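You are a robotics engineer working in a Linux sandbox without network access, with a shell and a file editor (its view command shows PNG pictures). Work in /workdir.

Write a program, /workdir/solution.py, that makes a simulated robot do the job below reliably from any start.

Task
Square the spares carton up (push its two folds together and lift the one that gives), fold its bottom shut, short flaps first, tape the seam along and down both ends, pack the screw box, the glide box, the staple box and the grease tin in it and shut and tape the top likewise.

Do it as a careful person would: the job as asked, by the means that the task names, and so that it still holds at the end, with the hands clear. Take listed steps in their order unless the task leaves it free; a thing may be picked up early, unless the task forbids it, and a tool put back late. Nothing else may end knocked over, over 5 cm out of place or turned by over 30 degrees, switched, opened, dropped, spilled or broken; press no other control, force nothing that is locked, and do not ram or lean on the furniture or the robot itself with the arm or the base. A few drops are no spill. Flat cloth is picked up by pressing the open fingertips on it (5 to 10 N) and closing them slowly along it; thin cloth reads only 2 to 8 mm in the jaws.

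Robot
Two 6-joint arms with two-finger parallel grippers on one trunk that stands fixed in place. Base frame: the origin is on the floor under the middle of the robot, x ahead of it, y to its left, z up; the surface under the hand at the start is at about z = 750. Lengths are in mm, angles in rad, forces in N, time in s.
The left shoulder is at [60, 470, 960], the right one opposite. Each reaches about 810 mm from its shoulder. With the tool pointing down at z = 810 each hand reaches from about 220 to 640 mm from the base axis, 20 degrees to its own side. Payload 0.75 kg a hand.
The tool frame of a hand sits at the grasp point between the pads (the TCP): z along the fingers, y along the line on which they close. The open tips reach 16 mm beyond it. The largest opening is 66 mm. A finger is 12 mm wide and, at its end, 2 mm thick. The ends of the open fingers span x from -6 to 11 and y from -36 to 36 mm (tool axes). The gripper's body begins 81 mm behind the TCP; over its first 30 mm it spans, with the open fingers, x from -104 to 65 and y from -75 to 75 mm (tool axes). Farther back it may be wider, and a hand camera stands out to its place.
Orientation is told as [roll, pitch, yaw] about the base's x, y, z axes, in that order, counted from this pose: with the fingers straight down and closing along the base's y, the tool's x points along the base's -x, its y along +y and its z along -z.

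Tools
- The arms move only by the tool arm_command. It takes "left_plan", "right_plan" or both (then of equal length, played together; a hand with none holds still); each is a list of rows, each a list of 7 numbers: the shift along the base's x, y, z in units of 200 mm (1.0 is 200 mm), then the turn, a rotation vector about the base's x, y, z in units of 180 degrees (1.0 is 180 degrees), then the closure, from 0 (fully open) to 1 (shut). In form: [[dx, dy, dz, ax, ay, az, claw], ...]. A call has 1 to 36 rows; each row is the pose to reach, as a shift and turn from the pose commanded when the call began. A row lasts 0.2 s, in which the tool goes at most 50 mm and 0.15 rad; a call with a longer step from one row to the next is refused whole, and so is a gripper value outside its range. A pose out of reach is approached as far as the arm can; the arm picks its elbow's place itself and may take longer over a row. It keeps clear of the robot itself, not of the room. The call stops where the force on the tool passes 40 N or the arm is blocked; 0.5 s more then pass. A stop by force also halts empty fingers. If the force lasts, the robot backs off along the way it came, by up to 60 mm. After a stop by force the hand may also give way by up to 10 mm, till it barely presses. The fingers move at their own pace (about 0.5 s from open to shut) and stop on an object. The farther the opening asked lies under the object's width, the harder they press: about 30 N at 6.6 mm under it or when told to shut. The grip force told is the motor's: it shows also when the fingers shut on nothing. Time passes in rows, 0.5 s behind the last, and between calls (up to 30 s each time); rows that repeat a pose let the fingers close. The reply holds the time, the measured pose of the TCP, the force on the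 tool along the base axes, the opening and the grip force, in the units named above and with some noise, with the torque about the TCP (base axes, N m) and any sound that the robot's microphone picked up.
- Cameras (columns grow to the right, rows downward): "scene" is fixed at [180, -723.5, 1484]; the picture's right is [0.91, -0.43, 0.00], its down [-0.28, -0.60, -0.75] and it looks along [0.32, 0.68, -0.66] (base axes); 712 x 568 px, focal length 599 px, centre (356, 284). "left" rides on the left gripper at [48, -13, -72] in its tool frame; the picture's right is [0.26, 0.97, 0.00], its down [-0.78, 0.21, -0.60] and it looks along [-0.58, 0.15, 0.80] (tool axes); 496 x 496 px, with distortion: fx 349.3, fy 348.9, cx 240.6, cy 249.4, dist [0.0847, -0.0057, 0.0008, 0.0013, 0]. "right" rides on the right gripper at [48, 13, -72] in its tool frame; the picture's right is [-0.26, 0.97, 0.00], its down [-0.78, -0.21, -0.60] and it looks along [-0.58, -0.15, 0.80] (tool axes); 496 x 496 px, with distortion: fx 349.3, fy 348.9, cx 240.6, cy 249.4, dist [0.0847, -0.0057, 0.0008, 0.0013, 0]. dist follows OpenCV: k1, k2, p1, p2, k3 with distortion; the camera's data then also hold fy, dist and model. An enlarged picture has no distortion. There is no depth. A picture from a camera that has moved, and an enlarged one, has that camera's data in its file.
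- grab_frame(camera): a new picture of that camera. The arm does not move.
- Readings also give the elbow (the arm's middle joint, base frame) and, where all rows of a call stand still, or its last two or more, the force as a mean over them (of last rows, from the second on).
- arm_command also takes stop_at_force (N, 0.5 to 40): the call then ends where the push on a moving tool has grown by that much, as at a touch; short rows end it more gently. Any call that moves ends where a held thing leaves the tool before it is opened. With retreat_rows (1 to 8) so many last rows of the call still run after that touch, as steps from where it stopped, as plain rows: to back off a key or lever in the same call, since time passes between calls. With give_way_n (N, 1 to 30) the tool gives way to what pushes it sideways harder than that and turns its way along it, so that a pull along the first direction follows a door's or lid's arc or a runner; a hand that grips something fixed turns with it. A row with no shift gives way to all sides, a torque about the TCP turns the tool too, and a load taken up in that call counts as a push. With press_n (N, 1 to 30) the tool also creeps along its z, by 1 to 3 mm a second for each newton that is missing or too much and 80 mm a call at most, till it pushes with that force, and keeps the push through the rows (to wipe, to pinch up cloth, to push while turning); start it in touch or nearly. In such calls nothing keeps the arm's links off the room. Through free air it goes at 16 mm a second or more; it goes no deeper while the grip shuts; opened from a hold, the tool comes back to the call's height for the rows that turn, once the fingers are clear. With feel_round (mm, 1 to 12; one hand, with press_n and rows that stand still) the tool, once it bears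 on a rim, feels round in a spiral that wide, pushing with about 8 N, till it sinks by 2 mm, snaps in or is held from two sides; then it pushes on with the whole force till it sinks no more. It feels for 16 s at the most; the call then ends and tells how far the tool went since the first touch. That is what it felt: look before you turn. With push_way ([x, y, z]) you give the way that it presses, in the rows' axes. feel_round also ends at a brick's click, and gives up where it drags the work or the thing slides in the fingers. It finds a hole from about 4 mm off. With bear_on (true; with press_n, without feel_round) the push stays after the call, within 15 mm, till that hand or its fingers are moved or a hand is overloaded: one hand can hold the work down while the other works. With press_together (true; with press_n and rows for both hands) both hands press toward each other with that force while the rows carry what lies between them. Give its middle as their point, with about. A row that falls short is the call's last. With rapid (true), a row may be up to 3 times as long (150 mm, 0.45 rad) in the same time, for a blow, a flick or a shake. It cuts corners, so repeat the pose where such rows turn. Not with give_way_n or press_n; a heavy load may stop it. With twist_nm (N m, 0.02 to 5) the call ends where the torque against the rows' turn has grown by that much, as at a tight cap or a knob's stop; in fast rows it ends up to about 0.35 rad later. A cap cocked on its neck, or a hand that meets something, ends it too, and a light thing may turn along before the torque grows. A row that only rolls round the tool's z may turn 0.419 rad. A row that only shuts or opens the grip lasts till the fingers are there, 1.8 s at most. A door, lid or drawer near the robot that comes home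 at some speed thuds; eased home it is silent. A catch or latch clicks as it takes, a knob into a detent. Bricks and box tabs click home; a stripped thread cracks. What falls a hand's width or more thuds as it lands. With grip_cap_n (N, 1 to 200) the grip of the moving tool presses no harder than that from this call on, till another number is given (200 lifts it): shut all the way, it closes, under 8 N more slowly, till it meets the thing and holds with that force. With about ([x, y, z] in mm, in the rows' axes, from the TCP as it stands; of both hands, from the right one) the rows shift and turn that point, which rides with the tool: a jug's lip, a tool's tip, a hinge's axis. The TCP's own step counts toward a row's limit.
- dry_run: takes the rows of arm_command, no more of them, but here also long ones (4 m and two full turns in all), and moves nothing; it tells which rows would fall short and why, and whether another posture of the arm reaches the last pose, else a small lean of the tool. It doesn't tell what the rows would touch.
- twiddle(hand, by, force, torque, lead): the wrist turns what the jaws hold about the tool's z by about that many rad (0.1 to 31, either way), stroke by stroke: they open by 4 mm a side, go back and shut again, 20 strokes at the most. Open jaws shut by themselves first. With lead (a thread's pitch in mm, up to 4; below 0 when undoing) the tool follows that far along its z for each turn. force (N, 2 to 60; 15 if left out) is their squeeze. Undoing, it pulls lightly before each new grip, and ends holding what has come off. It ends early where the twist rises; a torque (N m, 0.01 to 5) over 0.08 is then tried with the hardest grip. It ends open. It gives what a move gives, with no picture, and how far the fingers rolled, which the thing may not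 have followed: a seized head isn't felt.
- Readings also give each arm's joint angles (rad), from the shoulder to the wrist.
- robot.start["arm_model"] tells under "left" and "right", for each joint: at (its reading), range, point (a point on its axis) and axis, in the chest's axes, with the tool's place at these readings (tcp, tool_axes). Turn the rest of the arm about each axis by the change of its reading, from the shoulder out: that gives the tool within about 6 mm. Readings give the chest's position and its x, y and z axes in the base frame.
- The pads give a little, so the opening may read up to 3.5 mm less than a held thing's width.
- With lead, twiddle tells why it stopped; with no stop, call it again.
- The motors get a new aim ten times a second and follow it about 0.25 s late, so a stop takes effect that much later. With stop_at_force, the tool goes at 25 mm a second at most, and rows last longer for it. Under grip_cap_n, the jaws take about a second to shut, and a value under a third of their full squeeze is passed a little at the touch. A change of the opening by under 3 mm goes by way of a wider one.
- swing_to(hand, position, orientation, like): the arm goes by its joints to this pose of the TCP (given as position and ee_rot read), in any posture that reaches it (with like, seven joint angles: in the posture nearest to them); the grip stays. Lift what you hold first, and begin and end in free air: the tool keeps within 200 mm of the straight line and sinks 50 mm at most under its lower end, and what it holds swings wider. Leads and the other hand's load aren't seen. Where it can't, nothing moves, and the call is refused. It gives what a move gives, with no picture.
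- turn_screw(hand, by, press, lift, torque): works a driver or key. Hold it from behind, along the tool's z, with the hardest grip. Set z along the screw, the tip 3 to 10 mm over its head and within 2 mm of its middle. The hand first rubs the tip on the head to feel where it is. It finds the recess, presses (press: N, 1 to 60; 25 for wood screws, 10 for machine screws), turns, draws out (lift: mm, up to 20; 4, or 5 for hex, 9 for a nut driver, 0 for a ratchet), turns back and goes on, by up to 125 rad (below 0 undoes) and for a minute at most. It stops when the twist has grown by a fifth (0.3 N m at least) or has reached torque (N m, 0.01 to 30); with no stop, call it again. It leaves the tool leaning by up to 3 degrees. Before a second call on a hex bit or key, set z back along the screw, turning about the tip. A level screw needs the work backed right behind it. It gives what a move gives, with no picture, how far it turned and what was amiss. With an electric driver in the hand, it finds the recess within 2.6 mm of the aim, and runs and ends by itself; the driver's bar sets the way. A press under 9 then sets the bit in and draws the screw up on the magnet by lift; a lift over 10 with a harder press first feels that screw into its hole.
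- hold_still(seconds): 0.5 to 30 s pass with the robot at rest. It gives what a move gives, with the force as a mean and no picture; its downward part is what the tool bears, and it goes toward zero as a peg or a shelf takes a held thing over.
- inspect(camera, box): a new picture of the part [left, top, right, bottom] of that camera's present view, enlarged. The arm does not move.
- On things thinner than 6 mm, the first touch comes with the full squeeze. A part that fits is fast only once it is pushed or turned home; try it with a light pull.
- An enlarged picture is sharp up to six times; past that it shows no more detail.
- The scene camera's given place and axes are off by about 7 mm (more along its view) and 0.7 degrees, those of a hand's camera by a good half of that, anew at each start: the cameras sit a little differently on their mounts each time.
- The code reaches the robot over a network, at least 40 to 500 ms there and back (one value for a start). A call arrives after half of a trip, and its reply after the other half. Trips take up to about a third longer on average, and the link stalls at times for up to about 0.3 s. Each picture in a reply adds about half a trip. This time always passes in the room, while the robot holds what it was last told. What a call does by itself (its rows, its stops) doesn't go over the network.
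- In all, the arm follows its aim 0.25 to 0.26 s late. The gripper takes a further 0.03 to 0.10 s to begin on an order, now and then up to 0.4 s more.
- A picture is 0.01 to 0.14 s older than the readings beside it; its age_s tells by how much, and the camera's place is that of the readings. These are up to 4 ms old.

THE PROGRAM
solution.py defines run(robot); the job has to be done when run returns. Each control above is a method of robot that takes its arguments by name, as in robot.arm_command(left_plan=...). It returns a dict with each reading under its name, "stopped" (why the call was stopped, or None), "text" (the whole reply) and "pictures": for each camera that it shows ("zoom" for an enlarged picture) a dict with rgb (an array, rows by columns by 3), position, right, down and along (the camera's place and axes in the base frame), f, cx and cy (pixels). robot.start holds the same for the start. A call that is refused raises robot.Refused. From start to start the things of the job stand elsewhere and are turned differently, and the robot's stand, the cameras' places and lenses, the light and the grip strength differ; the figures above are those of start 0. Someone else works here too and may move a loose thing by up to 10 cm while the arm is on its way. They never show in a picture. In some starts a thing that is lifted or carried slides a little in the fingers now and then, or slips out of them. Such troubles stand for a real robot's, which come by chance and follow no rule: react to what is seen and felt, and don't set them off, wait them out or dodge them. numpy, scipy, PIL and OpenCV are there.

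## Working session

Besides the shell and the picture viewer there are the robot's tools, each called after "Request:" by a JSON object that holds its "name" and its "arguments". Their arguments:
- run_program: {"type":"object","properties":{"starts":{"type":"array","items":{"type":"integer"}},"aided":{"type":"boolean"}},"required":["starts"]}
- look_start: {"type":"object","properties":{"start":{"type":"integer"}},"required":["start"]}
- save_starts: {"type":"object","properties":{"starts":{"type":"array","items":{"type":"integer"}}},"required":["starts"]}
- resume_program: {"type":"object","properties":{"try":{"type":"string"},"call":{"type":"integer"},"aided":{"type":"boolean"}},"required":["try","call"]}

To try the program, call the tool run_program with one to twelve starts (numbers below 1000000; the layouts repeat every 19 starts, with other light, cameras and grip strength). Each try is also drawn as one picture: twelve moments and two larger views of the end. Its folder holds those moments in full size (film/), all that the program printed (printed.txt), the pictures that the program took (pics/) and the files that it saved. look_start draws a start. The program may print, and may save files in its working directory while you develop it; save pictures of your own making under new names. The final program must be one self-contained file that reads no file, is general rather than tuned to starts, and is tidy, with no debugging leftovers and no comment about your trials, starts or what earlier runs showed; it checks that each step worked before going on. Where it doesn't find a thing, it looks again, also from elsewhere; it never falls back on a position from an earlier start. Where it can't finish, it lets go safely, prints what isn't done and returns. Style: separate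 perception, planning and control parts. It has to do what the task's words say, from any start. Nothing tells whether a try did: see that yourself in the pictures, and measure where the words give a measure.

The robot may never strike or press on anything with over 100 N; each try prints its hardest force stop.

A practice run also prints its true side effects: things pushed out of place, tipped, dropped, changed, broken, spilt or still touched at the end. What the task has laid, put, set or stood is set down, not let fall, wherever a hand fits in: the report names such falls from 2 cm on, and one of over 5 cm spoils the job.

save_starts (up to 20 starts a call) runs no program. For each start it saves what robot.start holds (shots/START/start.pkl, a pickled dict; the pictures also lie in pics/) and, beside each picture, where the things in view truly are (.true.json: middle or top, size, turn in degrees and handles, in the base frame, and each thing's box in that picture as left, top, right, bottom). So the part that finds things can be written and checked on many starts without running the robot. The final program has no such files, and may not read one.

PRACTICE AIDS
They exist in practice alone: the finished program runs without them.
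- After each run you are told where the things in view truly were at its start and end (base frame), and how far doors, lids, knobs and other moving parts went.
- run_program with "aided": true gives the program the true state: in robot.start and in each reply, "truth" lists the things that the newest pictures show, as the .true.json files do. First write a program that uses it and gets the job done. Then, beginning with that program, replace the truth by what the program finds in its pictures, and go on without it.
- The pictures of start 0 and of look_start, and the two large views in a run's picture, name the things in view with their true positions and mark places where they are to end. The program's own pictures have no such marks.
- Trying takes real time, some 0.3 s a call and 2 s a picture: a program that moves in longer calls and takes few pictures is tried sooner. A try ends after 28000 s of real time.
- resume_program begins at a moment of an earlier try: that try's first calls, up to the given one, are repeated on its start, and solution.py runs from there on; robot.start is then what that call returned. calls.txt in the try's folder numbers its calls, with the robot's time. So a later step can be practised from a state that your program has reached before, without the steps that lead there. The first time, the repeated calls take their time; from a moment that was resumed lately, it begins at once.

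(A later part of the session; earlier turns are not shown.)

```bash
cd /workdir && cat src/e_ways.py src/f_plan.py
```

```text
# ======================================================================================
# Planning: ways through free air, and places to look from
# ======================================================================================

HAND_POINTS = np.array([(x, y, z) for x in (-33, 0, 38) for y in np.linspace(-75, 75, 9) for z in (-78, -103)]
                       + [(65, y, z) for y in (-25, 0, 25) for z in (-72, -95)]
                       + [(-108, y, z) for y in (-25, 25) for z in (-100, -143)]
                       + [(x, y, z) for x in (-35, 35) for y in (-35, 35) for z in (-140, -200, -240)], float)
FINGER_POINTS = np.array([(x, y, z) for x in (-6, 11) for y, z in ((-36, 16), (36, 16), (-42, -10), (42, -10))], float)
STAND_TOP = 832.0
STAND = SimpleNamespace(pose=level(-135, 0, STAND_TOP - 50, 0), size=vec(600, 1400, 100))
NOTHING = np.zeros((0, 3))
PARKED = (0.55, -0.35, 1.7)
SURVEY = [(0.8, -0.05, 2.1, -1.35, 0.55, -0.55), (1.0, -0.5, 2.35, -1.35, 0.55, -1.65), (0.75, 0.15, 1.2, -0.5, 1.45, -2.05),
          (0.65, 0.4, 0.85, -0.05, 1.9, 0.35), (0.25, -0.2, 2.1, 1.1, 1.1, 0.25), (0.2, 0.45, 1.15, 1.2, 1.65, 1.15),
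          (-0.65, -0.25, 2.2, 1.15, 1.2, 2.25), (-0.45, 0.2, 1.45, 1.1, 1.75, 0.7)]


def clearance(pose, things, points=HAND_POINTS):
    """How far the hand's body keeps from these things."""
    gaps = [np.abs(thing.pose.inv() @ (pose @ points)) - thing.size / 2 for thing in things]
    return min([(np.linalg.norm(np.maximum(d, 0), axis=1) + np.minimum(d.max(1), 0)).min() for d in gaps], default=99)


def lifted(pose, height, load):
    """The pose, raised till all of the hand and its load is above this height."""
    return pose + max(0, height - (pose @ np.r_[HAND_POINTS, FINGER_POINTS, load])[:, 2].min()) * Z


def way_over(side, start, end, flipped, height, load):
    """Straight up to this height, across with an even run of the joints, and straight down."""
    first, last = (lifted(pose, height, load) for pose in (start, end))
    a, b, way = posture(side, first, flipped), posture(side, last, flipped), []
    for q in np.linspace(a, b, 2 + int(np.max(np.abs(b - a) * (2, 2, 2, 1, 1, 1)) / 0.2))[1:-1]:
        for _ in range(3):
            q[:3] = posture(side, lifted(forward(side, q), height, load))[:3]
        way.append(forward(side, q))
    return [first, *way, last, end]


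def viewpoint(side, mount, target, distance, dip, around=0):
    """The upright hand whose camera sees the target over the fingertips, from its shoulder's side or so far round it."""
    heading = turn(Z, around) @ unit((target - SHOULDER[side]) * (1, 1, 0))
    sight = heading * cos(dip) - Z * sin(dip)
    R = aim(sight, np.cross(Z, heading)) @ aim(mount.R @ vec(0, -0.2, 1), Y).T
    return within_reach(side, Pose(target - distance * sight - R @ mount.p, R), 585)


# ======================================================================================
# Planning: hand poses for each step
# ======================================================================================

class Folds:
    """The two fingertips at the folds of the flat carton, whose frame lies under the middle of its front wall.

    The shut left hand leans away from its fold. The open right hand pushes with its far finger, and has the
    near one over the carton."""

    LEFT, RIGHT = -110.0, 260.0
    RIGHT_TIP = vec(3, -33, 16)

    def __init__(self, carton, things):
        self.flat = level(*carton.opened(90).pose.p[:2], TABLE, carton.pose.yaw)
        self.along, self.across = self.flat.R[:, 0], self.flat.R[:, 1]
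        self.floor = {'left': 0.0, 'right': 0.0}

        def cost(choice):
            self.lean, self.swing, self.line = choice
            pose = self.left(self.LEFT - 8, 2)
            return (400 * max(0, 0.1 - leeway('left', pose)) + max(0, 12 - clearance(pose, things))
                    + 0.2 * self.lean + 0.1 * self.swing - 0.03 * self.line)

        choices = [(lean, swing, line) for lean in (20, 24, 28, 32) for swing in (0, 12, 25) for line in (0, -15, -30)]
        self.lean, self.swing, self.line = min(choices, key=cost)

    @property
    def left_tip(self):
        return vec(9 if self.swing else 3, -2, 16)

    def left(self, a, z, more_lean=0):
        R = turn(Z, self.swing) @ turn(self.across, -self.lean - more_lean) @ aim(-Z, -self.along)
        return tool_with(self.left_tip, self.flat @ (a, self.line, z + self.floor['left']), R)

    def right(self, a, z, lean=22):
        R = turn(self.across, lean) @ aim(-Z, -self.along)
        return tool_with(self.RIGHT_TIP, self.flat @ (a, self.line, z + self.floor['right']), R)

    def corner(self, angle, push, press=0.0, rise=0.0):
        """The right fingertip in the upper right corner when the end walls stand at this angle, pushing left and down."""
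        share = np.clip((angle - 40) / 38, 0, 1)
        pose = self.right(LENGTH / 2 + WIDTH * cos(angle), CARD + WIDTH * sin(angle) - 1.5 * share + rise, 22 - 16 * share)
        return pushing('right', pose, -push * self.along - press * Z, self.RIGHT_TIP)

    def span(self, left, right):
        """The line from the left fingertip to the right one, in the carton's axes."""
        return (right @ self.RIGHT_TIP - left @ self.left_tip) @ self.flat.R


class Clasp:
    """An open hand with its fingertips on its end wall of the carton, the wrist flipped.

    The hand stands out from the wall toward the slant: 0 is up, and below 0 toward the robot."""

    EDGE, LEAN = vec(-3, 0, 16), 32

    def __init__(self, side, slant, spot):
        self.side, self.outward, self.spot = side, vec(0, sin(slant), cos(slant)), vec(0, *spot)

    def hand(self, carton, gap=0):
        inward = -END[self.side] * X
        R = aim(inward * cos(self.LEAN) - self.outward * sin(self.LEAN), np.cross(self.outward, inward))
        return carton @ tool_with(self.EDGE, self.spot - (LENGTH / 2 + CARD + gap) * inward, R)

    def pressing(self, carton, force):
        return pushing(self.side, self.hand(carton), -END[self.side] * force * carton.R[:, 0], self.EDGE)

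    def hardship(self, carton, things):
        """Grows where the hand comes near the table, the stand, these things or the ends of its reach."""
        return sum(300 * max(0, 0.2 - leeway(self.side, pose, True)) + max(0, 18 - clearance(pose, [STAND, *things]))
                   + max(0, TABLE + 18 - (pose @ HAND_POINTS)[:, 2].min()) for pose in (self.hand(carton), self.hand(carton, 25)))


class Bench:
    """The free strip of the table, known from where the flat carton lay. Behind it stand low things, and then tall ones."""

    WORK_YAW = -50

    def __init__(self, flat):
        self.work_x = np.clip(flat.p[0] - 40, 320, 395)
        self.rolling = level(self.work_x + 20, -135, TABLE + 168, -92)
        self.behind = [SimpleNamespace(pose=level(flat.p[0] + front + 200, 0, TABLE, 0), size=vec(400, 2000, 2 * height))
                       for front, height in ((115, 75), (240, 350))]

    def work_places(self, z):
        """The seam points at the left shoulder: so the right arm can take the tape gun over both ends."""
        return [level(self.work_x, y, z, self.WORK_YAW) for y in (-150, -175, -200)]

    def resting_places(self, z, lying):
        """Where a roll may end: turned toward the work place, unless another roll follows."""
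        return [level(self.work_x, y, z, yaw) for yaw in ((-88, -70) if lying else (-70, -88)) for y in (-140, -170, -200)]

    def is_work_place(self, box, slack=1.0):
        return np.all(np.abs((box.p[0] - self.work_x, box.p[1] + 172, box.yaw - self.WORK_YAW)) < vec(0, 35, 0) + slack * vec(14, 12, 6))


class Carrying:
    """The way of the clasped carton to the best of some goals. With a place to roll at, its near side comes to the top."""

    def __init__(self, carton, goals, things, rolling=None):
        self.start, self.rolling = carton.pose, rolling
        spot = (-15, 30) if carton.lying else (-25 if rolling else 0, 10)
        slants = (-45, -55, -35, -65) if rolling else (-35, -45, -25, -10, 5, 20, 35)
        costs = {}
        for i, goal in enumerate(goals):
            picks = [min((2 * j + sum(Clasp(side, slant, spot).hardship(pose, things) for pose in (self.start, self.rolled(goal, 1))), slant)
                         for j, slant in enumerate(slants)) for side in SIDES]
            costs[goal, picks[0][1], picks[1][1]] = 2 * i + picks[0][0] + picks[1][0]
        self.goal, *slants = min(costs, key=costs.get)
        self.clasps = [Clasp(side, slant, spot) for side, slant in zip(SIDES, slants)]
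        self.end = self.rolled(self.goal, 1)

    def hands(self, carton, gap):
        return [clasp.hand(carton, gap) for clasp in self.clasps]

    def pressing(self, carton, force):
        return [clasp.pressing(carton, force) for clasp in self.clasps]

    @staticmethod
    def holds(carton, left, right):
        """Whether the fingertips are as far apart as the end walls."""
        return abs((right @ Clasp.EDGE - left @ Clasp.EDGE) @ carton.R[:, 0] - LENGTH - 2 * CARD) < 16

    def rolled(self, pose, share):
        return Pose(pose.p, pose.R @ turn(X, -90 * share)) if self.rolling else pose

    def over(self):
        height = self.rolling.p[2] if self.rolling else self.start.p[2] + 15
        first, last = (pose + (height - pose.p[2]) * Z for pose in (self.start, self.end))
        rolls = [self.rolled(self.rolling, share) for share in np.linspace(0, 1, 7)] if self.rolling else []
        corners = [self.start, first, *rolls, last]
        return [a.toward(b, share) for a, b in zip(corners, corners[1:])
                for share in np.linspace(0, 1, 2 + int(a.gap(b)[1] / 0.1 + a.gap(b)[0] / 60))[1:]]

    def down(self):
        return [self.over()[-1].toward(self.end, share) for share in (0.3, 0.6, 0.85, 1)]


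def finger(box, side, at, lean, roll=0, tip=0, swing=0, tilt=0):
    """A fingertip over the standing carton, the hand leaning back over its own end.

    The place is given toward the hand's own end, toward its own long flap (left: far, right: near) and up from the
    walls' middle. Unrolled, the jaws close across the seam; tip picks the finger of open jaws."""
    end = END[side]
    inward = -end * turn(Z, swing) @ box.R[:, 0]
    R = aim(inward * sin(lean) - Z * cos(lean), np.cross(Z, inward)) @ turn(Z, roll) @ turn(Y, -tilt)
    return tool_with((3, tip, 16), box @ (end * at[0], -end * at[1], at[2]), R)


def on_short_flap(box, side, a, z, lean, tip=33):
    """Jaws that close along the seam, with the inner fingertip, or the middle of both, at this place."""
    return finger(box, side, (a, -16, z), lean, 90, tip, 0, 12)


def astride_short_flap(box, side):
    """The jaws on both sides of the upright short flap's edge."""
    return finger(box, side, (109, 0, 104), 12, 90)


def holding_short_flap(box, a, z, lean):
    """The left hand on its short flap, out of the near long flap's way."""
    return finger(box, 'left', (a, 15, z), lean, 90, 33)


def on_long_flap(box, side, angle, force=0.0):
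    """The shut hand where it bends its long flap to this angle."""
    pose = finger(box, side, (-18 + max(angle, 0) / 3.6, 77 - 62 * sin(angle), 50 + 62 * cos(angle)), 50)
    return pushing(side, pose, force * (box.R @ vec(0, END[side] * cos(angle), -sin(angle))), (3, 0, 16))


def gun_grip(slant):
    """The right hand on the gun's handle, in the gun's frame; the fingers slant toward the nose."""
    return Pose((-200, 33, -4), turn(Y, -slant) @ turn(Z, 180) @ TOOL_DOWN)


GUN_HOLD = gun_grip(46.5) + vec(0, -0.5, -9)  # once the gun has sagged against the hand
GUN_POINTS = block((310, 125, 58), (-141.5, 50.5, 0))


def gun_to_take(gun, calibration):
    """The gun's frame, turned about the grip as far as it takes to keep the wrist off its stop."""
    def cost(frame):
        roll = calibration.readings('right', frame @ gun_grip(8), False)[5]
        return frame.gap(gun)[1] + 10 * max(0, abs(roll) - 2.98)

    return min((gun.turned(Z, angle, gun @ gun_grip(8).p) for angle in range(-14, 15)), key=cost)


class Strip:
    """The way of the gun's roller: up the right end wall, along the seam and down the left end wall.

    A way point holds the roller's place along the seam and over the top, the gun's lean toward the right end,
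    and the roller's push along the seam and upward. At each corner the roller eases off and clears the edge."""

    TOP, WALL = 48 + CARD, LENGTH / 2 + CARD + 12
    PLAY = {1: vec(-3.5, -1, 9), -1: vec(12, -6.5, -9)}  # degrees by which the gun turns between the pads, either way

    ABOVE = (20, 110, 0)
    NEAR = [(WALL + 60, 0, 23, 0, 0), (WALL + 25, -30, 23, 0, 0), (WALL + 10, -43, 23, 0, 0)]
    UP = [(WALL, -45, 23, 0, 0), (WALL, -45, 23, -6.5, 0), (WALL, -20, 23, -6.5, 1), (WALL, 2, 23, -4, 1)]
    OVER = [UP[-1], (WALL, 28, 18, -1, 1), (108, 28, 2, -0.5, 0), (90, 18, -4, -0.5, 0)]
    FIRST_HALF = [OVER[-1], (78, 12, -9, -0.5, -9), (24, 12, -9, -0.5, -9)]
    SECOND_HALF = [FIRST_HALF[-1], (-88, 12, -9, -0.5, -9), (-100, 12, -9, -0.5, -6)]
    ROUND = [SECOND_HALF[-1], (-116, 20, -12, 0, 0), (-WALL - 14, 16, -50, 0, 0), (-WALL - 10, -12, -54, 0, 0), (-WALL, -18, -54, 6.5, 0)]
    DOWN = [ROUND[-1], (-WALL, -36, -54, 6.5, 0), (-WALL, -64, -54, 6.5, 0)]
    CUT = [DOWN[-1], (-WALL, -64, -42, 6, 0), (-WALL, -54, -32, 5, 0)]
    AWAY = [CUT[-1], (-WALL - 30, -50, -30, 0, 0)]

    def __init__(self, box, hold):
        self.box, self.hold, self.lead = box, hold, np.zeros(3)

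    def gun(self, a, z, lean):
        nose, back = vec(-sin(lean), 0, -cos(lean)), vec(cos(lean), 0, -sin(lean))
        return self.box @ Pose((a, 0, self.TOP + z), np.column_stack([nose, back, np.cross(nose, back)]))

    def bearing(self, a, z, lean, push=0.0, lift=0.0):
        """Where the hand is while the roller pushes. The gun is canted so that its handle stays against the hand."""
        gun, force = self.gun(a, z, lean), self.box.R @ vec(push, 0, lift)
        gun = gun.turned(gun.R[:, 1], 1.5, gun.p)
        grip = gun @ self.hold.p
        torque = np.cross(gun.p - grip, force + 2.0 * Z) @ gun.R[:, 2] / 1000
        play = self.PLAY[1 if torque < 0 else -1]
        return gun.turned(gun.R @ play, -np.linalg.norm(play) * math.tanh(abs(torque) / 0.8), grip) @ self.hold

    def hand(self, a, z, lean, push=0.0, lift=0.0):
        pose = self.bearing(a, z, lean, push, lift) + self.box.R @ self.lead
        return pushing('right', pose, self.box.R @ vec(push, 0, lift), self.hold.inv().p)

    def steer(self, point, hand):
        """Leads the hand by what it has lagged at this way point, but for the way in which the roller presses."""
        roller = self.hold.inv().p
        lag = (self.bearing(*point) @ roller - hand @ roller) @ self.box.R
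        self.lead = np.clip(self.lead + 0.7 * lag * (abs(point[3]) < 3, 1, abs(point[4]) < 3), -25, 25)

    def hands(self, way):
        way = np.array(way, float)
        return [self.hand(*point) for a, b in zip(way, way[1:])
                for point in np.linspace(a, b, 2 + int(np.linalg.norm((b - a) * (1, 1, 2.5, 4, 2)) / 8))[1:]]


def inside_long_flap(box, side, angle, force=0.0):
    """The shut hand where it bends its long flap outward by this angle."""
    pose = finger(box, side, (-END[side] * 30 - 13, 72 + 60 * sin(angle), 48 + 60 * cos(angle)), 40)
    return pushing(side, pose, force * (box.R @ vec(0, -END[side] * cos(angle), -sin(angle))), (3, 0, 16))


def item_grip(item, slant=0):
    """The hand on the item's top, in the item's frame: the jaws close across it, the hand leans back along it."""
    return Pose((0, 0, item.size[2] / 2 - 1), turn(Y, slant) @ turn(Z, 180) @ TOOL_DOWN)


def pick(item, things):
    """The item, turned to suit the left arm, and that hand's hold on it."""
    costs = {}
    for yaw in range(0, 360, 15 if item.round else 180):
        for slant in (0, 12, -12, 24, -24):
            turned, hold = item.moved(item.pose @ level(0, 0, 0, yaw)), item_grip(item, slant)
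            hands = [turned.pose @ hold, turned.pose @ hold + 60 * Z, on_stand(item.name, 'left').pose @ hold]
            costs[turned, hold] = (0.3 * abs(slant) + 3 * abs(posture('left', hands[0])[5])
                                   + sum(200 * max(0, 0.25 - leeway('left', hand)) for hand in hands)
                                   + max(0, 15 - clearance(hands[0], things)) + 3 * max(0, 8 - clearance(hands[0], things, FINGER_POINTS)))
    return min(costs, key=costs.get)


def on_stand(name, side):
    """The item on the stand between the arms, where the left hand leaves it for the right one; turned as this hand takes it."""
    return Item(name, 125, 0, STAND_TOP, -90 * END[side])


# The items make two stacks, which leave the right end free for its short flap to be bent in.
# For each: its place along the seam, the height of what it rests on, and the hand's slant.
STACKS = {'glide box': (-69, 7.5, 15), 'screw box': (12, 6, 3), 'staple box': (-64, 62.5, 15), 'grease tin': (5, 41, 3)}


def in_carton(name, box):
    along, floor, _ = STACKS[name]
    return Item(name, *(box @ vec(along, 0, 0))[:2], TABLE + floor, box.yaw)
```

```bash
cd /workdir && cat src/g_arms.py src/h_eyes.py src/i_moves.py
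```

```text
# ======================================================================================
# Control: the arms
# ======================================================================================

class Arms:
    """Moves the hands in true coordinates: undoes the zero errors and the joints' lag, and makes the rows."""

    LAG = 6.3e-5  # rad by which a rising joint trails its command, for each mm of lever on it

    def __init__(self, robot):
        self.robot, self.last = robot, robot.start
        self.calibration = Calibration(robot.start)
        self.sent, self.aim, self.rising, self.lead, self.flipped = {}, {}, {}, {}, {}
        self.claw, self.load, self.heard = dict.fromkeys(SIDES, 0.0), dict.fromkeys(SIDES, NOTHING), ''
        for side in SIDES:
            self._rest(side)

    def _rest(self, side):
        self.sent[side], self.aim[side] = read_pose(self.last, side), joint_angles(self.last, side)
        self.rising[side], self.lead[side], self.flipped[side] = np.zeros(2), np.zeros(6), self.aim[side][4] < 0

    def _take_reply(self, reply):
        self.last = reply
        self.heard += ' '.join(line for line in reply['text'].split('\n') if line.startswith('heard'))
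        why = reply['stopped'] or next((key for key in reply if 'out of reach' in key), None)
        if why:
            for side in SIDES:
                self._rest(side)
            raise (Slip if 'left the tool' in str(why) else Trouble)(why)

    def pose(self, side):
        return self.calibration.hand(side, joint_angles(self.last, side))

    def command(self, side):
        return self.calibration.hand(side, self.aim[side])

    def opening(self, side):
        return self.last[side + '_opening']

    def look(self, side):
        data = self.robot.grab_frame(camera=side)['pictures'][side]
        joints = posture(side, camera_pose(data) @ self.calibration.mount[side].inv(), self.flipped[side])
        return self.calibration.place(Picture(data, side, joints, self.opening(side)))

    def swing(self, side, joints):
        """Goes to these readings of the joints, and so gives the command a known value."""
        goal = forward(side, joints)
        angles = Rotation.from_matrix(goal.R @ TOOL_DOWN).as_euler('xyz')
        self._take_reply(self.robot.swing_to(hand=side, position=goal.p.tolist(), orientation=angles.tolist(),
                                             like=np.insert(joints, 2, 0).tolist()))
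        self._rest(side)
        self.sent[side], self.aim[side] = goal, np.array(joints, float)

    def _lead_rising_joints(self, side, pose):
        """The command that takes the hand on to this pose."""
        q = self.calibration.readings(side, pose, self.flipped[side])
        self.rising[side] = np.clip(self.rising[side] - (q - self.aim[side])[1:3] / 0.004, 0, 1)
        self.aim[side] = q
        lever = (pose.p - 110 * pose.R[:, 2] - SHOULDER[side])[:2] @ vec(math.cos(q[0]), END[side] * math.sin(q[0]))
        levers = vec(lever, lever - 59.5 * math.cos(q[1]) - 300 * math.sin(q[1]))
        return forward(side, np.clip(q - np.r_[0, self.LAG * levers * self.rising[side], 0, 0, 0], *JOINT_RANGE.T))

    @staticmethod
    def _divide(ways, step, twist):
        """Cuts ways of equal length, each with its start, into even steps."""
        steps = {side: [] for side in ways}
        for i in range(len(next(iter(ways.values()))) - 1):
            gaps = [way[i].gap(way[i + 1]) for way in ways.values()]
            n = max(1, math.ceil(max(max(d / step, a / twist) for d, a in gaps)))
            for side, way in ways.items():
                steps[side] += [way[i].toward(way[i + 1], (k + 1) / n) for k in range(n)]
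        return steps

    def _row(self, side, pose):
        base = self.sent[side]
        return [*((pose.p - base.p) / 200).tolist(), *(rotvec(pose.R @ base.R.T) / math.pi).tolist(), float(self.claw[side])]

    @staticmethod
    def _ways(left, right):
        return {side: [way] if isinstance(way, Pose) else list(way) for side, way in zip(SIDES, (left, right)) if way is not None}

    def move(self, left=None, right=None, step=36.0, twist=0.125, claw=None, hold=0, **options):
        """Both hands pass their way points together, and then stand still for so many rows."""
        ways = self._ways(left, right)
        self.lead.update({side: np.zeros(6) for side in ways})
        self.claw.update(claw or {})
        for side in claw or {}:
            ways.setdefault(side, [self.command(side)])
        count = max(len(way) for way in ways.values())
        rows = self._divide({s: [self.command(s)] + way + way[-1:] * (count - len(way)) for s, way in ways.items()}, step, twist)
        rows = self._divide({s: [self.sent[s]] + [self._lead_rising_joints(s, pose) for pose in r] for s, r in rows.items()}, 49, 0.148)
        rows = {s: r + r[-1:] * hold for s, r in rows.items()}
        while next(iter(rows.values())):
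            n = min(next((k for k, pose in enumerate(r[:36]) if self.sent[s].gap(pose)[1] > 2.9), 36) for s, r in rows.items())
            self._take_reply(self.robot.arm_command(**{s + '_plan': [self._row(s, pose) for pose in r[:n]] for s, r in rows.items()}, **options))
            self.sent.update({s: r[:n][-1] for s, r in rows.items()})
            rows = {s: r[n:] for s, r in rows.items()}

    def together(self, pairs, **options):
        self.move(*zip(*pairs), **options)

    def go(self, side, way, **options):
        self.move(**{side: way}, **options)

    def grip(self, side, closure, **options):
        self.move(claw={side: closure}, **options)

    def travel(self, height, left=None, right=None, flipped=False, **options):
        """Goes to the goals over all that is below this height. Wrists flip with the arms drawn back."""
        goals = {side: goal for side, goal in zip(SIDES, (left, right)) if goal}
        flipping = [side for side in goals if self.flipped[side] != flipped]
        if flipping:
            pitch = 0.4 if flipped else -0.4
            self.travel(height, **{side: forward(side, (*PARKED, 0, pitch, 0)) for side in flipping}, flipped=not flipped)
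            for side in flipping:
                self.swing(side, (*PARKED, 0, -pitch, 0))
        self.move(**{side: way_over(side, self.command(side), goal, flipped, height, self.load[side]) for side, goal in goals.items()}, **options)

    def track(self, left=None, right=None, gain=0.9, again=0, tol=2.0, free=0 * Z, **options):
        """Passes the way points one by one, each led by what the readings have lagged so far, but for the free direction."""
        ways = self._ways(left, right)
        count, leads = len(next(iter(ways.values()))), {side: self.lead[side] for side in ways}
        for i in range(count + again):
            aims, worst = {side: way[min(i, count - 1)] for side, way in ways.items()}, 0
            self.move(**{side: Pose(q.p + leads[side][:3], spin(leads[side][3:]) @ q.R) for side, q in aims.items()}, **options)
            for side, goal in aims.items():
                now = self.pose(side)
                miss = goal.p - now.p - free * ((goal.p - now.p) @ free)
                lead = leads[side] + gain * np.r_[miss, 0.7 * rotvec(goal.R @ now.R.T)]
                self.lead[side] = leads[side] = np.clip(lead, *np.outer((-1, 1), [30] * 3 + [0.1] * 3))
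                worst = max(worst, np.linalg.norm(miss))
            if i >= count - 1 and worst < tol:
                break

    def touch_down(self, depth, **starts):
        """Lowers the hands from these commands till each is held up."""
        for down in range(0, depth + 1, 3):
            self.move(**{side: pose - down * Z for side, pose in starts.items()}, step=4, hold=1)
            starts = {side: pose for side, pose in starts.items() if self.pose(side).p[2] - self.command(side).p[2] < 2.5}
            if not starts:
                return
        raise Trouble('no ground was felt')

    def park(self, height):
        """Draws both arms back, and gives their commands known values."""
        for side in SIDES:
            joints = (*PARKED, 0, -0.4 if self.flipped[side] else 0.4, 0)
            self.travel(height, **{side: forward(side, joints)}, flipped=self.flipped[side])
            self.swing(side, (*PARKED, 0, 0.5, 0))


# ======================================================================================
# Control: looking
# ======================================================================================

class Eyes:
    """Takes the hands to where their cameras see a thing, and finds it. Height is that of the free air."""

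    ANGLES = [(0, 1.0), (-22, 1.1), (18, 1.2)]  # how far round the thing each new look is, and how much farther off

    def __init__(self, arms):
        self.arms, self.pictures = arms, []

    def survey(self, height, shift=0.0):
        """Pictures of the table from many postures, to which the calibration is then fitted."""
        self.pictures = []
        for joints in SURVEY:
            self.arms.travel(height, *(forward(side, np.add(joints, shift)) for side in SIDES), claw=dict.fromkeys(SIDES, 0), hold=1)
            self.pictures += [self.arms.look(side) for side in SIDES]
        self.arms.calibration.fit(self.pictures)
        return self.pictures

    def views(self, height, target, distance, dip, **arounds):
        goals = {side: viewpoint(side, self.arms.calibration.camera[side], target, distance, dip, around) for side, around in arounds.items()}
        self.arms.travel(height, **{side: lifted(goal, height, NOTHING) for side, goal in goals.items()}, claw=dict.fromkeys(goals, 0), hold=1)
        return [self.arms.look(side) for side in goals]

    def find(self, guesses, height, distance, dip, least=1, **arounds):
        """Looks from so many places at least, and from more where the thing isn't surely seen."""
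        self.pictures, found = [], None
        for count, (more, farther) in enumerate(self.ANGLES, 1):
            target = (found or guesses[0]).pose.p
            self.pictures += self.views(height, target, distance * farther, dip, **{side: a + more for side, a in arounds.items()})
            found = recognise(guesses, self.pictures)
            if found and count >= least and (count > 1 or found.match > found.marks[1]):
                return found
        raise Trouble(f'the {guesses[0].name} was not found')

    def confirm(self, shape, side):
        """The thing as this hand sees it from where it is, provided that it is still in its place."""
        self.pictures = [self.arms.look(side)]
        seen = refine(shape, self.pictures)
        if seen.match < 0.8 * shape.marks[0] or shape.pose.gap(seen.pose)[0] > 14:
            raise Trouble(f'the {shape.name} is not where it was seen')
        return seen

    def hold_on_gun(self, height):
        """How the right hand holds the gun, as the left camera sees it."""
        guess = HeldGun(self.arms.pose('right'), GUN_HOLD)
        self.pictures = []
        for around in (-25, 20):
            self.pictures += self.views(height, guess.frame @ vec(-130, 45, 0), 340, 25, left=around)
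        gun = refine(guess, self.pictures, (24, 16, 10, 6, 4, 3, 3))
        if gun.match < gun.marks[0]:
            raise Trouble('the tape gun does not sit in the hand as it should')
        return gun.hold


# ======================================================================================
# Control: the moves. Height is that of the free air, and box is the standing carton's pose.
# ======================================================================================

def lift_fold(arms, height, folds, higher):
    """Feels for the table beside the folds, pushes them together and lifts the right one."""
    push = 15.0
    arms.travel(height, folds.left(folds.LEFT - 14, 60), folds.right(folds.RIGHT + 14, 60), claw={'left': 1, 'right': 0})
    arms.move(folds.left(folds.LEFT - 14, 20), folds.right(folds.RIGHT + 14, 20), step=20)
    arms.touch_down(18, left=folds.left(folds.LEFT - 14, 7.5), right=folds.right(folds.RIGHT + 14, 6.7))
    folds.floor = {'left': (arms.pose('left') @ folds.left_tip)[2] - TABLE - 1.5, 'right': (arms.pose('right') @ folds.RIGHT_TIP)[2] - TABLE - 0.7}
    arms.move(folds.left(folds.LEFT - 14, 12), folds.right(folds.RIGHT + 14, 20), step=10)
    if max(folds.floor.values()) > 4.5:
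        raise Trouble('a finger has come down on something other than the table')
    arms.track(folds.left(folds.LEFT - 7, 2.8), folds.right(folds.RIGHT + 7, 9 + higher), again=4, tol=0.9, gain=0.7, step=5)
    left, right = arms.command('left') + 7 * folds.along, arms.command('right') - 7 * folds.along

    def pair(force, rise=0.0):
        shorter = WIDTH - math.sqrt(WIDTH ** 2 - rise ** 2)
        return (pushing('left', left, force * folds.along - force / 10 * Z, folds.left_tip),
                pushing('right', right + rise * Z - shorter * folds.along, -force * folds.along, folds.RIGHT_TIP))

    arms.move(left, right, step=3)
    arms.together([pair(force) for force in np.linspace(0, push, 7)], step=8, hold=2)
    flat = folds.span(arms.pose('left'), arms.pose('right'))
    if flat[0] > folds.RIGHT - folds.LEFT - 12:
        arms.together([pair(push, rise) for rise in (3, 6, 9, 12, 16, 22, 30, 38, 46, 54, 62)], step=9, hold=1)
        change = folds.span(arms.pose('left'), arms.pose('right')) - flat
        if -8 < change[0] + WIDTH - math.sqrt(max(WIDTH ** 2 - (change[2] + 5) ** 2, 0)) < 4.5:
            return
        arms.together([pair(push, 30), pair(push, 8)], step=9)
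    arms.together([pair(push / 2), pair(0), (left - 15 * folds.along + 5 * Z, right + 15 * folds.along + 5 * Z)], step=9)
    raise Trouble('the fold has not given')


def meet_corners(arms, height, folds, angle):
    """Puts the fingers back on a carton that has stayed half open."""
    left, right = folds.left(folds.LEFT, 4), folds.corner(angle, 0, rise=-4)
    arms.travel(height, left - 14 * folds.along + 25 * Z, right + 20 * folds.along + 25 * Z, claw={'left': 1, 'right': 0})
    arms.track(left - 8 * folds.along, right + 10 * folds.along, again=2, step=10)


def overbend(arms, folds, first):
    """Takes the end walls from this angle far past square, since they spring back."""
    pushes = [(angle, np.interp(angle, (28, 70), (13, 4.5))) for angle in np.r_[np.arange(first, 77, 4), 78]]
    arms.together([(pushing('left', folds.left(folds.LEFT, 3, max(0, angle - 40) / 4), push * folds.along, folds.left_tip),
                    folds.corner(angle, push)) for angle, push in pushes], step=10)
    arms.go('right', [folds.corner(78, 5, press) for press in (6, 11, 15)], step=4, hold=1)
    arms.go('left', [folds.left(folds.LEFT - 20, 40, 10), folds.left(folds.LEFT - 150, 230, 10)])
    arms.go('right', [folds.corner(angle, np.interp(angle, (90, 115), (5, 2)), np.interp(angle, (100, 125), (15, 6)))
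                      for angle in range(81, 136, 3)], step=10, hold=2)
    arms.go('right', [folds.corner(angle, 0, 0, 141 - angle) for angle in range(135, 85, -9)], step=14)


def carry(arms, height, way):
    """Clasps the carton by its end walls and sets it down elsewhere, or rolled over by a quarter."""
    start, end, force = way.start, way.end, 12.0
    arms.travel(height, *(pose + 40 * Z for pose in way.hands(start, 40)), flipped=True, claw=dict.fromkeys(SIDES, 0))
    arms.together([way.hands(start, 18)])
    arms.track(*way.hands(start, 8), again=1, step=10)
    arms.together([way.pressing(start, f) for f in np.linspace(0, force, 6)], step=8, hold=1)
    if not way.holds(start, arms.pose('left'), arms.pose('right')):
        arms.together([way.hands(start, 0), way.hands(start, 40)], step=14)
        raise Trouble('the carton is not between the hands')
    arms.together([way.pressing(pose, force) for pose in way.over()], step=24, twist=0.09)
    arms.together([way.pressing(pose, force) for pose in way.down()], step=12, hold=1)
    arms.together([way.pressing(end, f) for f in np.linspace(force, 0, 4)] + [way.hands(end, 25)], step=10)
    arms.together([[pose + 50 * Z for pose in way.hands(end, 45)]])


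def drag(arms, height, box, goal):
    """Slides the open, empty carton by its short flaps."""
    arms.travel(height, *(astride_short_flap(box, side) + 50 * Z for side in SIDES), claw=dict.fromkeys(SIDES, 0))
    arms.track(*([astride_short_flap(box, side) + rise * Z for rise in (30, 0)] for side in SIDES), step=20)
    arms.move(claw=dict.fromkeys(SIDES, 1), hold=3)
    arms.move(*([astride_short_flap(box.toward(goal, share), side) for share in (0.35, 0.7, 1)] for side in SIDES), step=12, hold=1)
    arms.move(claw=dict.fromkeys(SIDES, 0), hold=2)


def splay_long_flaps(arms, height, carton, angle):
    """Bends both long flaps outward, so that the hand fits between them."""
    box, first = carton.pose, -16 - max(0, carton.flaps[2:].max())
    arms.travel(height, *(inside_long_flap(box, side, first) + 55 * Z for side in SIDES), claw=dict.fromkeys(SIDES, 1))
    arms.track(*([inside_long_flap(box, side, first) + rise * Z for rise in (35, 0)] for side in SIDES))
    arms.move(*([inside_long_flap(box, side, a, np.clip(a / 2, 0, 6)) for a in np.linspace(-8, angle, 7)] for side in SIDES), step=10, hold=1)
    arms.move(*([inside_long_flap(box, side, 20), inside_long_flap(box, side, 0) + 80 * Z] for side in SIDES), step=20)


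def fold_short_flaps(arms, height, box, packed):
    """Pushes both short flaps in and pinches them toward their walls, so that they spring back to level.

    Over the stacks there is no room for that: there the left hand stays on its flap."""
    way = [(160, 170, 32), (135, 108, 30), (100, 106, 28), (70, 92, 24), (66, 60, 18), (66, 8, 15)]
    ways = {side: [on_short_flap(box, side, *point) for point in way] for side in SIDES}
    if packed:
        ways['left'] = [holding_short_flap(box, *point) for point in way[:-1] + [(62, 50, 18)]]
    arms.travel(height, *(ways[side][0] for side in SIDES), claw=dict.fromkeys(SIDES, 0))
    arms.track(*(ways[side][1:] for side in SIDES), step=14)
    if packed:
        arms.go('left', pushing('left', holding_short_flap(box, 62, 46, 18) + arms.lead['left'][:3] * (1, 1, 0), -14 * Z, (3, 33, 16)), step=6)
    sides = SIDES[packed:]
    arms.move(**{side: on_short_flap(box, side, 102, 0, 14, 0) for side in sides}, step=8)
    for closure in (0.69, 0):
        arms.move(claw=dict.fromkeys(sides, closure), hold=2)
    arms.move(**{side: [on_short_flap(box, side, *point) for point in ((72, 25, 15), (72, 75, 24), (85, 150, 34))] for side in sides}, step=25)


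def bend_long_flaps(arms, height, carton, sides, last):
    """Bends these long flaps in as far as this angle, and lets them spring back."""
    box, first = carton.pose, carton.flaps[2:].min() - 14
    outside = {side: on_long_flap(box, side, first) - END[side] * 18 * box.R[:, 1] for side in sides}
    arms.travel(height, **{side: outside[side] + 50 * Z for side in sides}, claw=dict.fromkeys(sides, 1))
    arms.track(**outside, again=1)
    for angles in np.array_split(np.r_[np.arange(first, last - 2, 6), last], 3):
        forces = np.interp(angles - first, (10, 22, 50), (0, 5, 7.5))
        arms.move(**{side: [on_long_flap(box, side, *point) for point in zip(angles, forces)] for side in sides}, step=12, hold=1)
    arms.move(**{side: finger(box, side, (25, 40, 145), 50) for side in sides}, step=20, hold=1)


def fold_long_flaps(arms, height, carton, holding):
    """Bends both at once, so that the pushes cancel. The near one first takes over a short flap that is held."""
    if holding:
        bend_long_flaps(arms, height, carton, ['right'], 66)
        arms.go('left', [holding_short_flap(carton.pose, 66, 70, 18), holding_short_flap(carton.pose, 85, 160, 32)], step=20)
    bend_long_flaps(arms, height, carton, SIDES, 94)


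def check_grip(arms, side, width):
    if not width - 5.5 < arms.opening(side) < width + 3:
        raise Slip(f'the {side} hand does not hold it')


def take_gun(arms, gun):
    """From above it, grips the handle lightly and lifts it about the nose, till the handle's end bears on the hand."""
    grip = gun @ gun_grip(8)
    arms.track(right=[grip + 15 * Z, grip], step=12, again=1)
    arms.grip('right', 1, hold=5, grip_cap_n=12)
    check_grip(arms, 'right', 23)
    arms.load['right'] = GUN_HOLD.inv() @ GUN_POINTS
    held, nose = arms.command('right'), gun @ vec(0, 0, -29)
    way = [Pose(held.turned(gun.R[:, 1], angle, nose).p, held.R) for angle in (15, 30, 45)]
    arms.go('right', way + [way[-1] + 50 * Z], step=15, hold=3)
    arms.grip('right', 1, hold=3, grip_cap_n=200)
    check_grip(arms, 'right', 23)


def put_gun(arms, height, gun, hold):
    """Sets the nose down where it lay, and lowers the handle about it."""
    grip, nose = gun @ gun_grip(8), gun @ vec(0, 0, -29)
    slant = math.degrees(math.atan2(hold.R[0, 2], -hold.R[2, 2]))
    way = [Pose(grip.toward(gun @ hold, share).turned(gun.R[:, 1], share * (slant - 8), nose).p, grip.R) for share in np.linspace(1, 0, 6)]
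    arms.travel(height, right=way[0] + 100 * Z)
    arms.track(right=[way[0] + 60 * Z, way[0] + 12 * Z], step=20)
    arms.go('right', way[0], step=6)
    arms.grip('right', 1, hold=2, grip_cap_n=12)
    arms.go('right', way[1:], step=12, hold=1)
    arms.grip('right', 0.3, hold=2, grip_cap_n=200)
    arms.load['right'] = NOTHING
    arms.go('right', arms.command('right') + 100 * Z, claw={'right': 0})


def hold_down(arms, height, pose, claw, force):
    """The left fingertips come down on the long flaps and bear on them."""
    arms.travel(height, left=pose + 85 * Z, claw={'left': claw})
    arms.track(left=[pose + 60 * Z, pose + 25 * Z], step=14, free=Z)
    arms.go('left', [pushing('left', pose, -f * Z, (3, 0, 16)) for f in (force / 3, force)], step=12, hold=1)


def roll_along(arms, strip, *ways):
    for way in ways:
        arms.go('right', strip.hands(way), step=12)
        strip.steer(way[-1], arms.pose('right'))


def lay_strip(arms, strip):
    """The left hand holds the flaps down ahead of the roller, and from halfway on beside the seam."""
    roll_along(arms, strip, strip.NEAR[:2], strip.NEAR[1:], strip.UP[:2], strip.UP[1:], strip.OVER, strip.FIRST_HALF[:2], strip.FIRST_HALF[1:])
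    beside = finger(strip.box, 'left', (60, 57, strip.TOP), 48, swing=-60)
    arms.go('left', arms.pose('left') + 40 * Z, step=15)
    hold_down(arms, beside.p[2] + 40, beside, 0.4, 18)
    roll_along(arms, strip, strip.SECOND_HALF[:2], strip.SECOND_HALF[1:], strip.ROUND[:-1], strip.ROUND[-2:],
               strip.DOWN[:2], strip.DOWN[1:], strip.CUT[:2], strip.CUT[1:], strip.AWAY)


def take_item(arms, side, item, hold):
    """From above it."""
    hand = item.pose @ hold
    arms.track(**{side: hand + 24 * Z}, again=1, tol=1.5, step=20)
    arms.track(**{side: hand}, step=12)
    arms.grip(side, 1, hold=2)
    check_grip(arms, side, item.size[1])
    arms.go(side, hand + 70 * Z, step=20)
    check_grip(arms, side, item.size[1])
    arms.load[side] = hold.inv() @ block(item.size)


def set_down(arms, side, hand, *approach):
    """Lets go once the load is borne. Tells how far above its place that was."""
    arms.track(**{side: [*approach, hand + 14 * Z]}, step=20, free=Z)
    try:
        arms.touch_down(12, **{side: hand + arms.lead[side][:3] + 9 * Z})
    except Trouble:
        if arms.pose(side).p[2] > hand.p[2] + 8:
            raise
    return arms.pose(side).p[2] - hand.p[2]


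def release(arms, side, *away):
    arms.grip(side, 0, hold=1)
    arms.load[side] = NOTHING
    arms.go(side, away, step=25)
```

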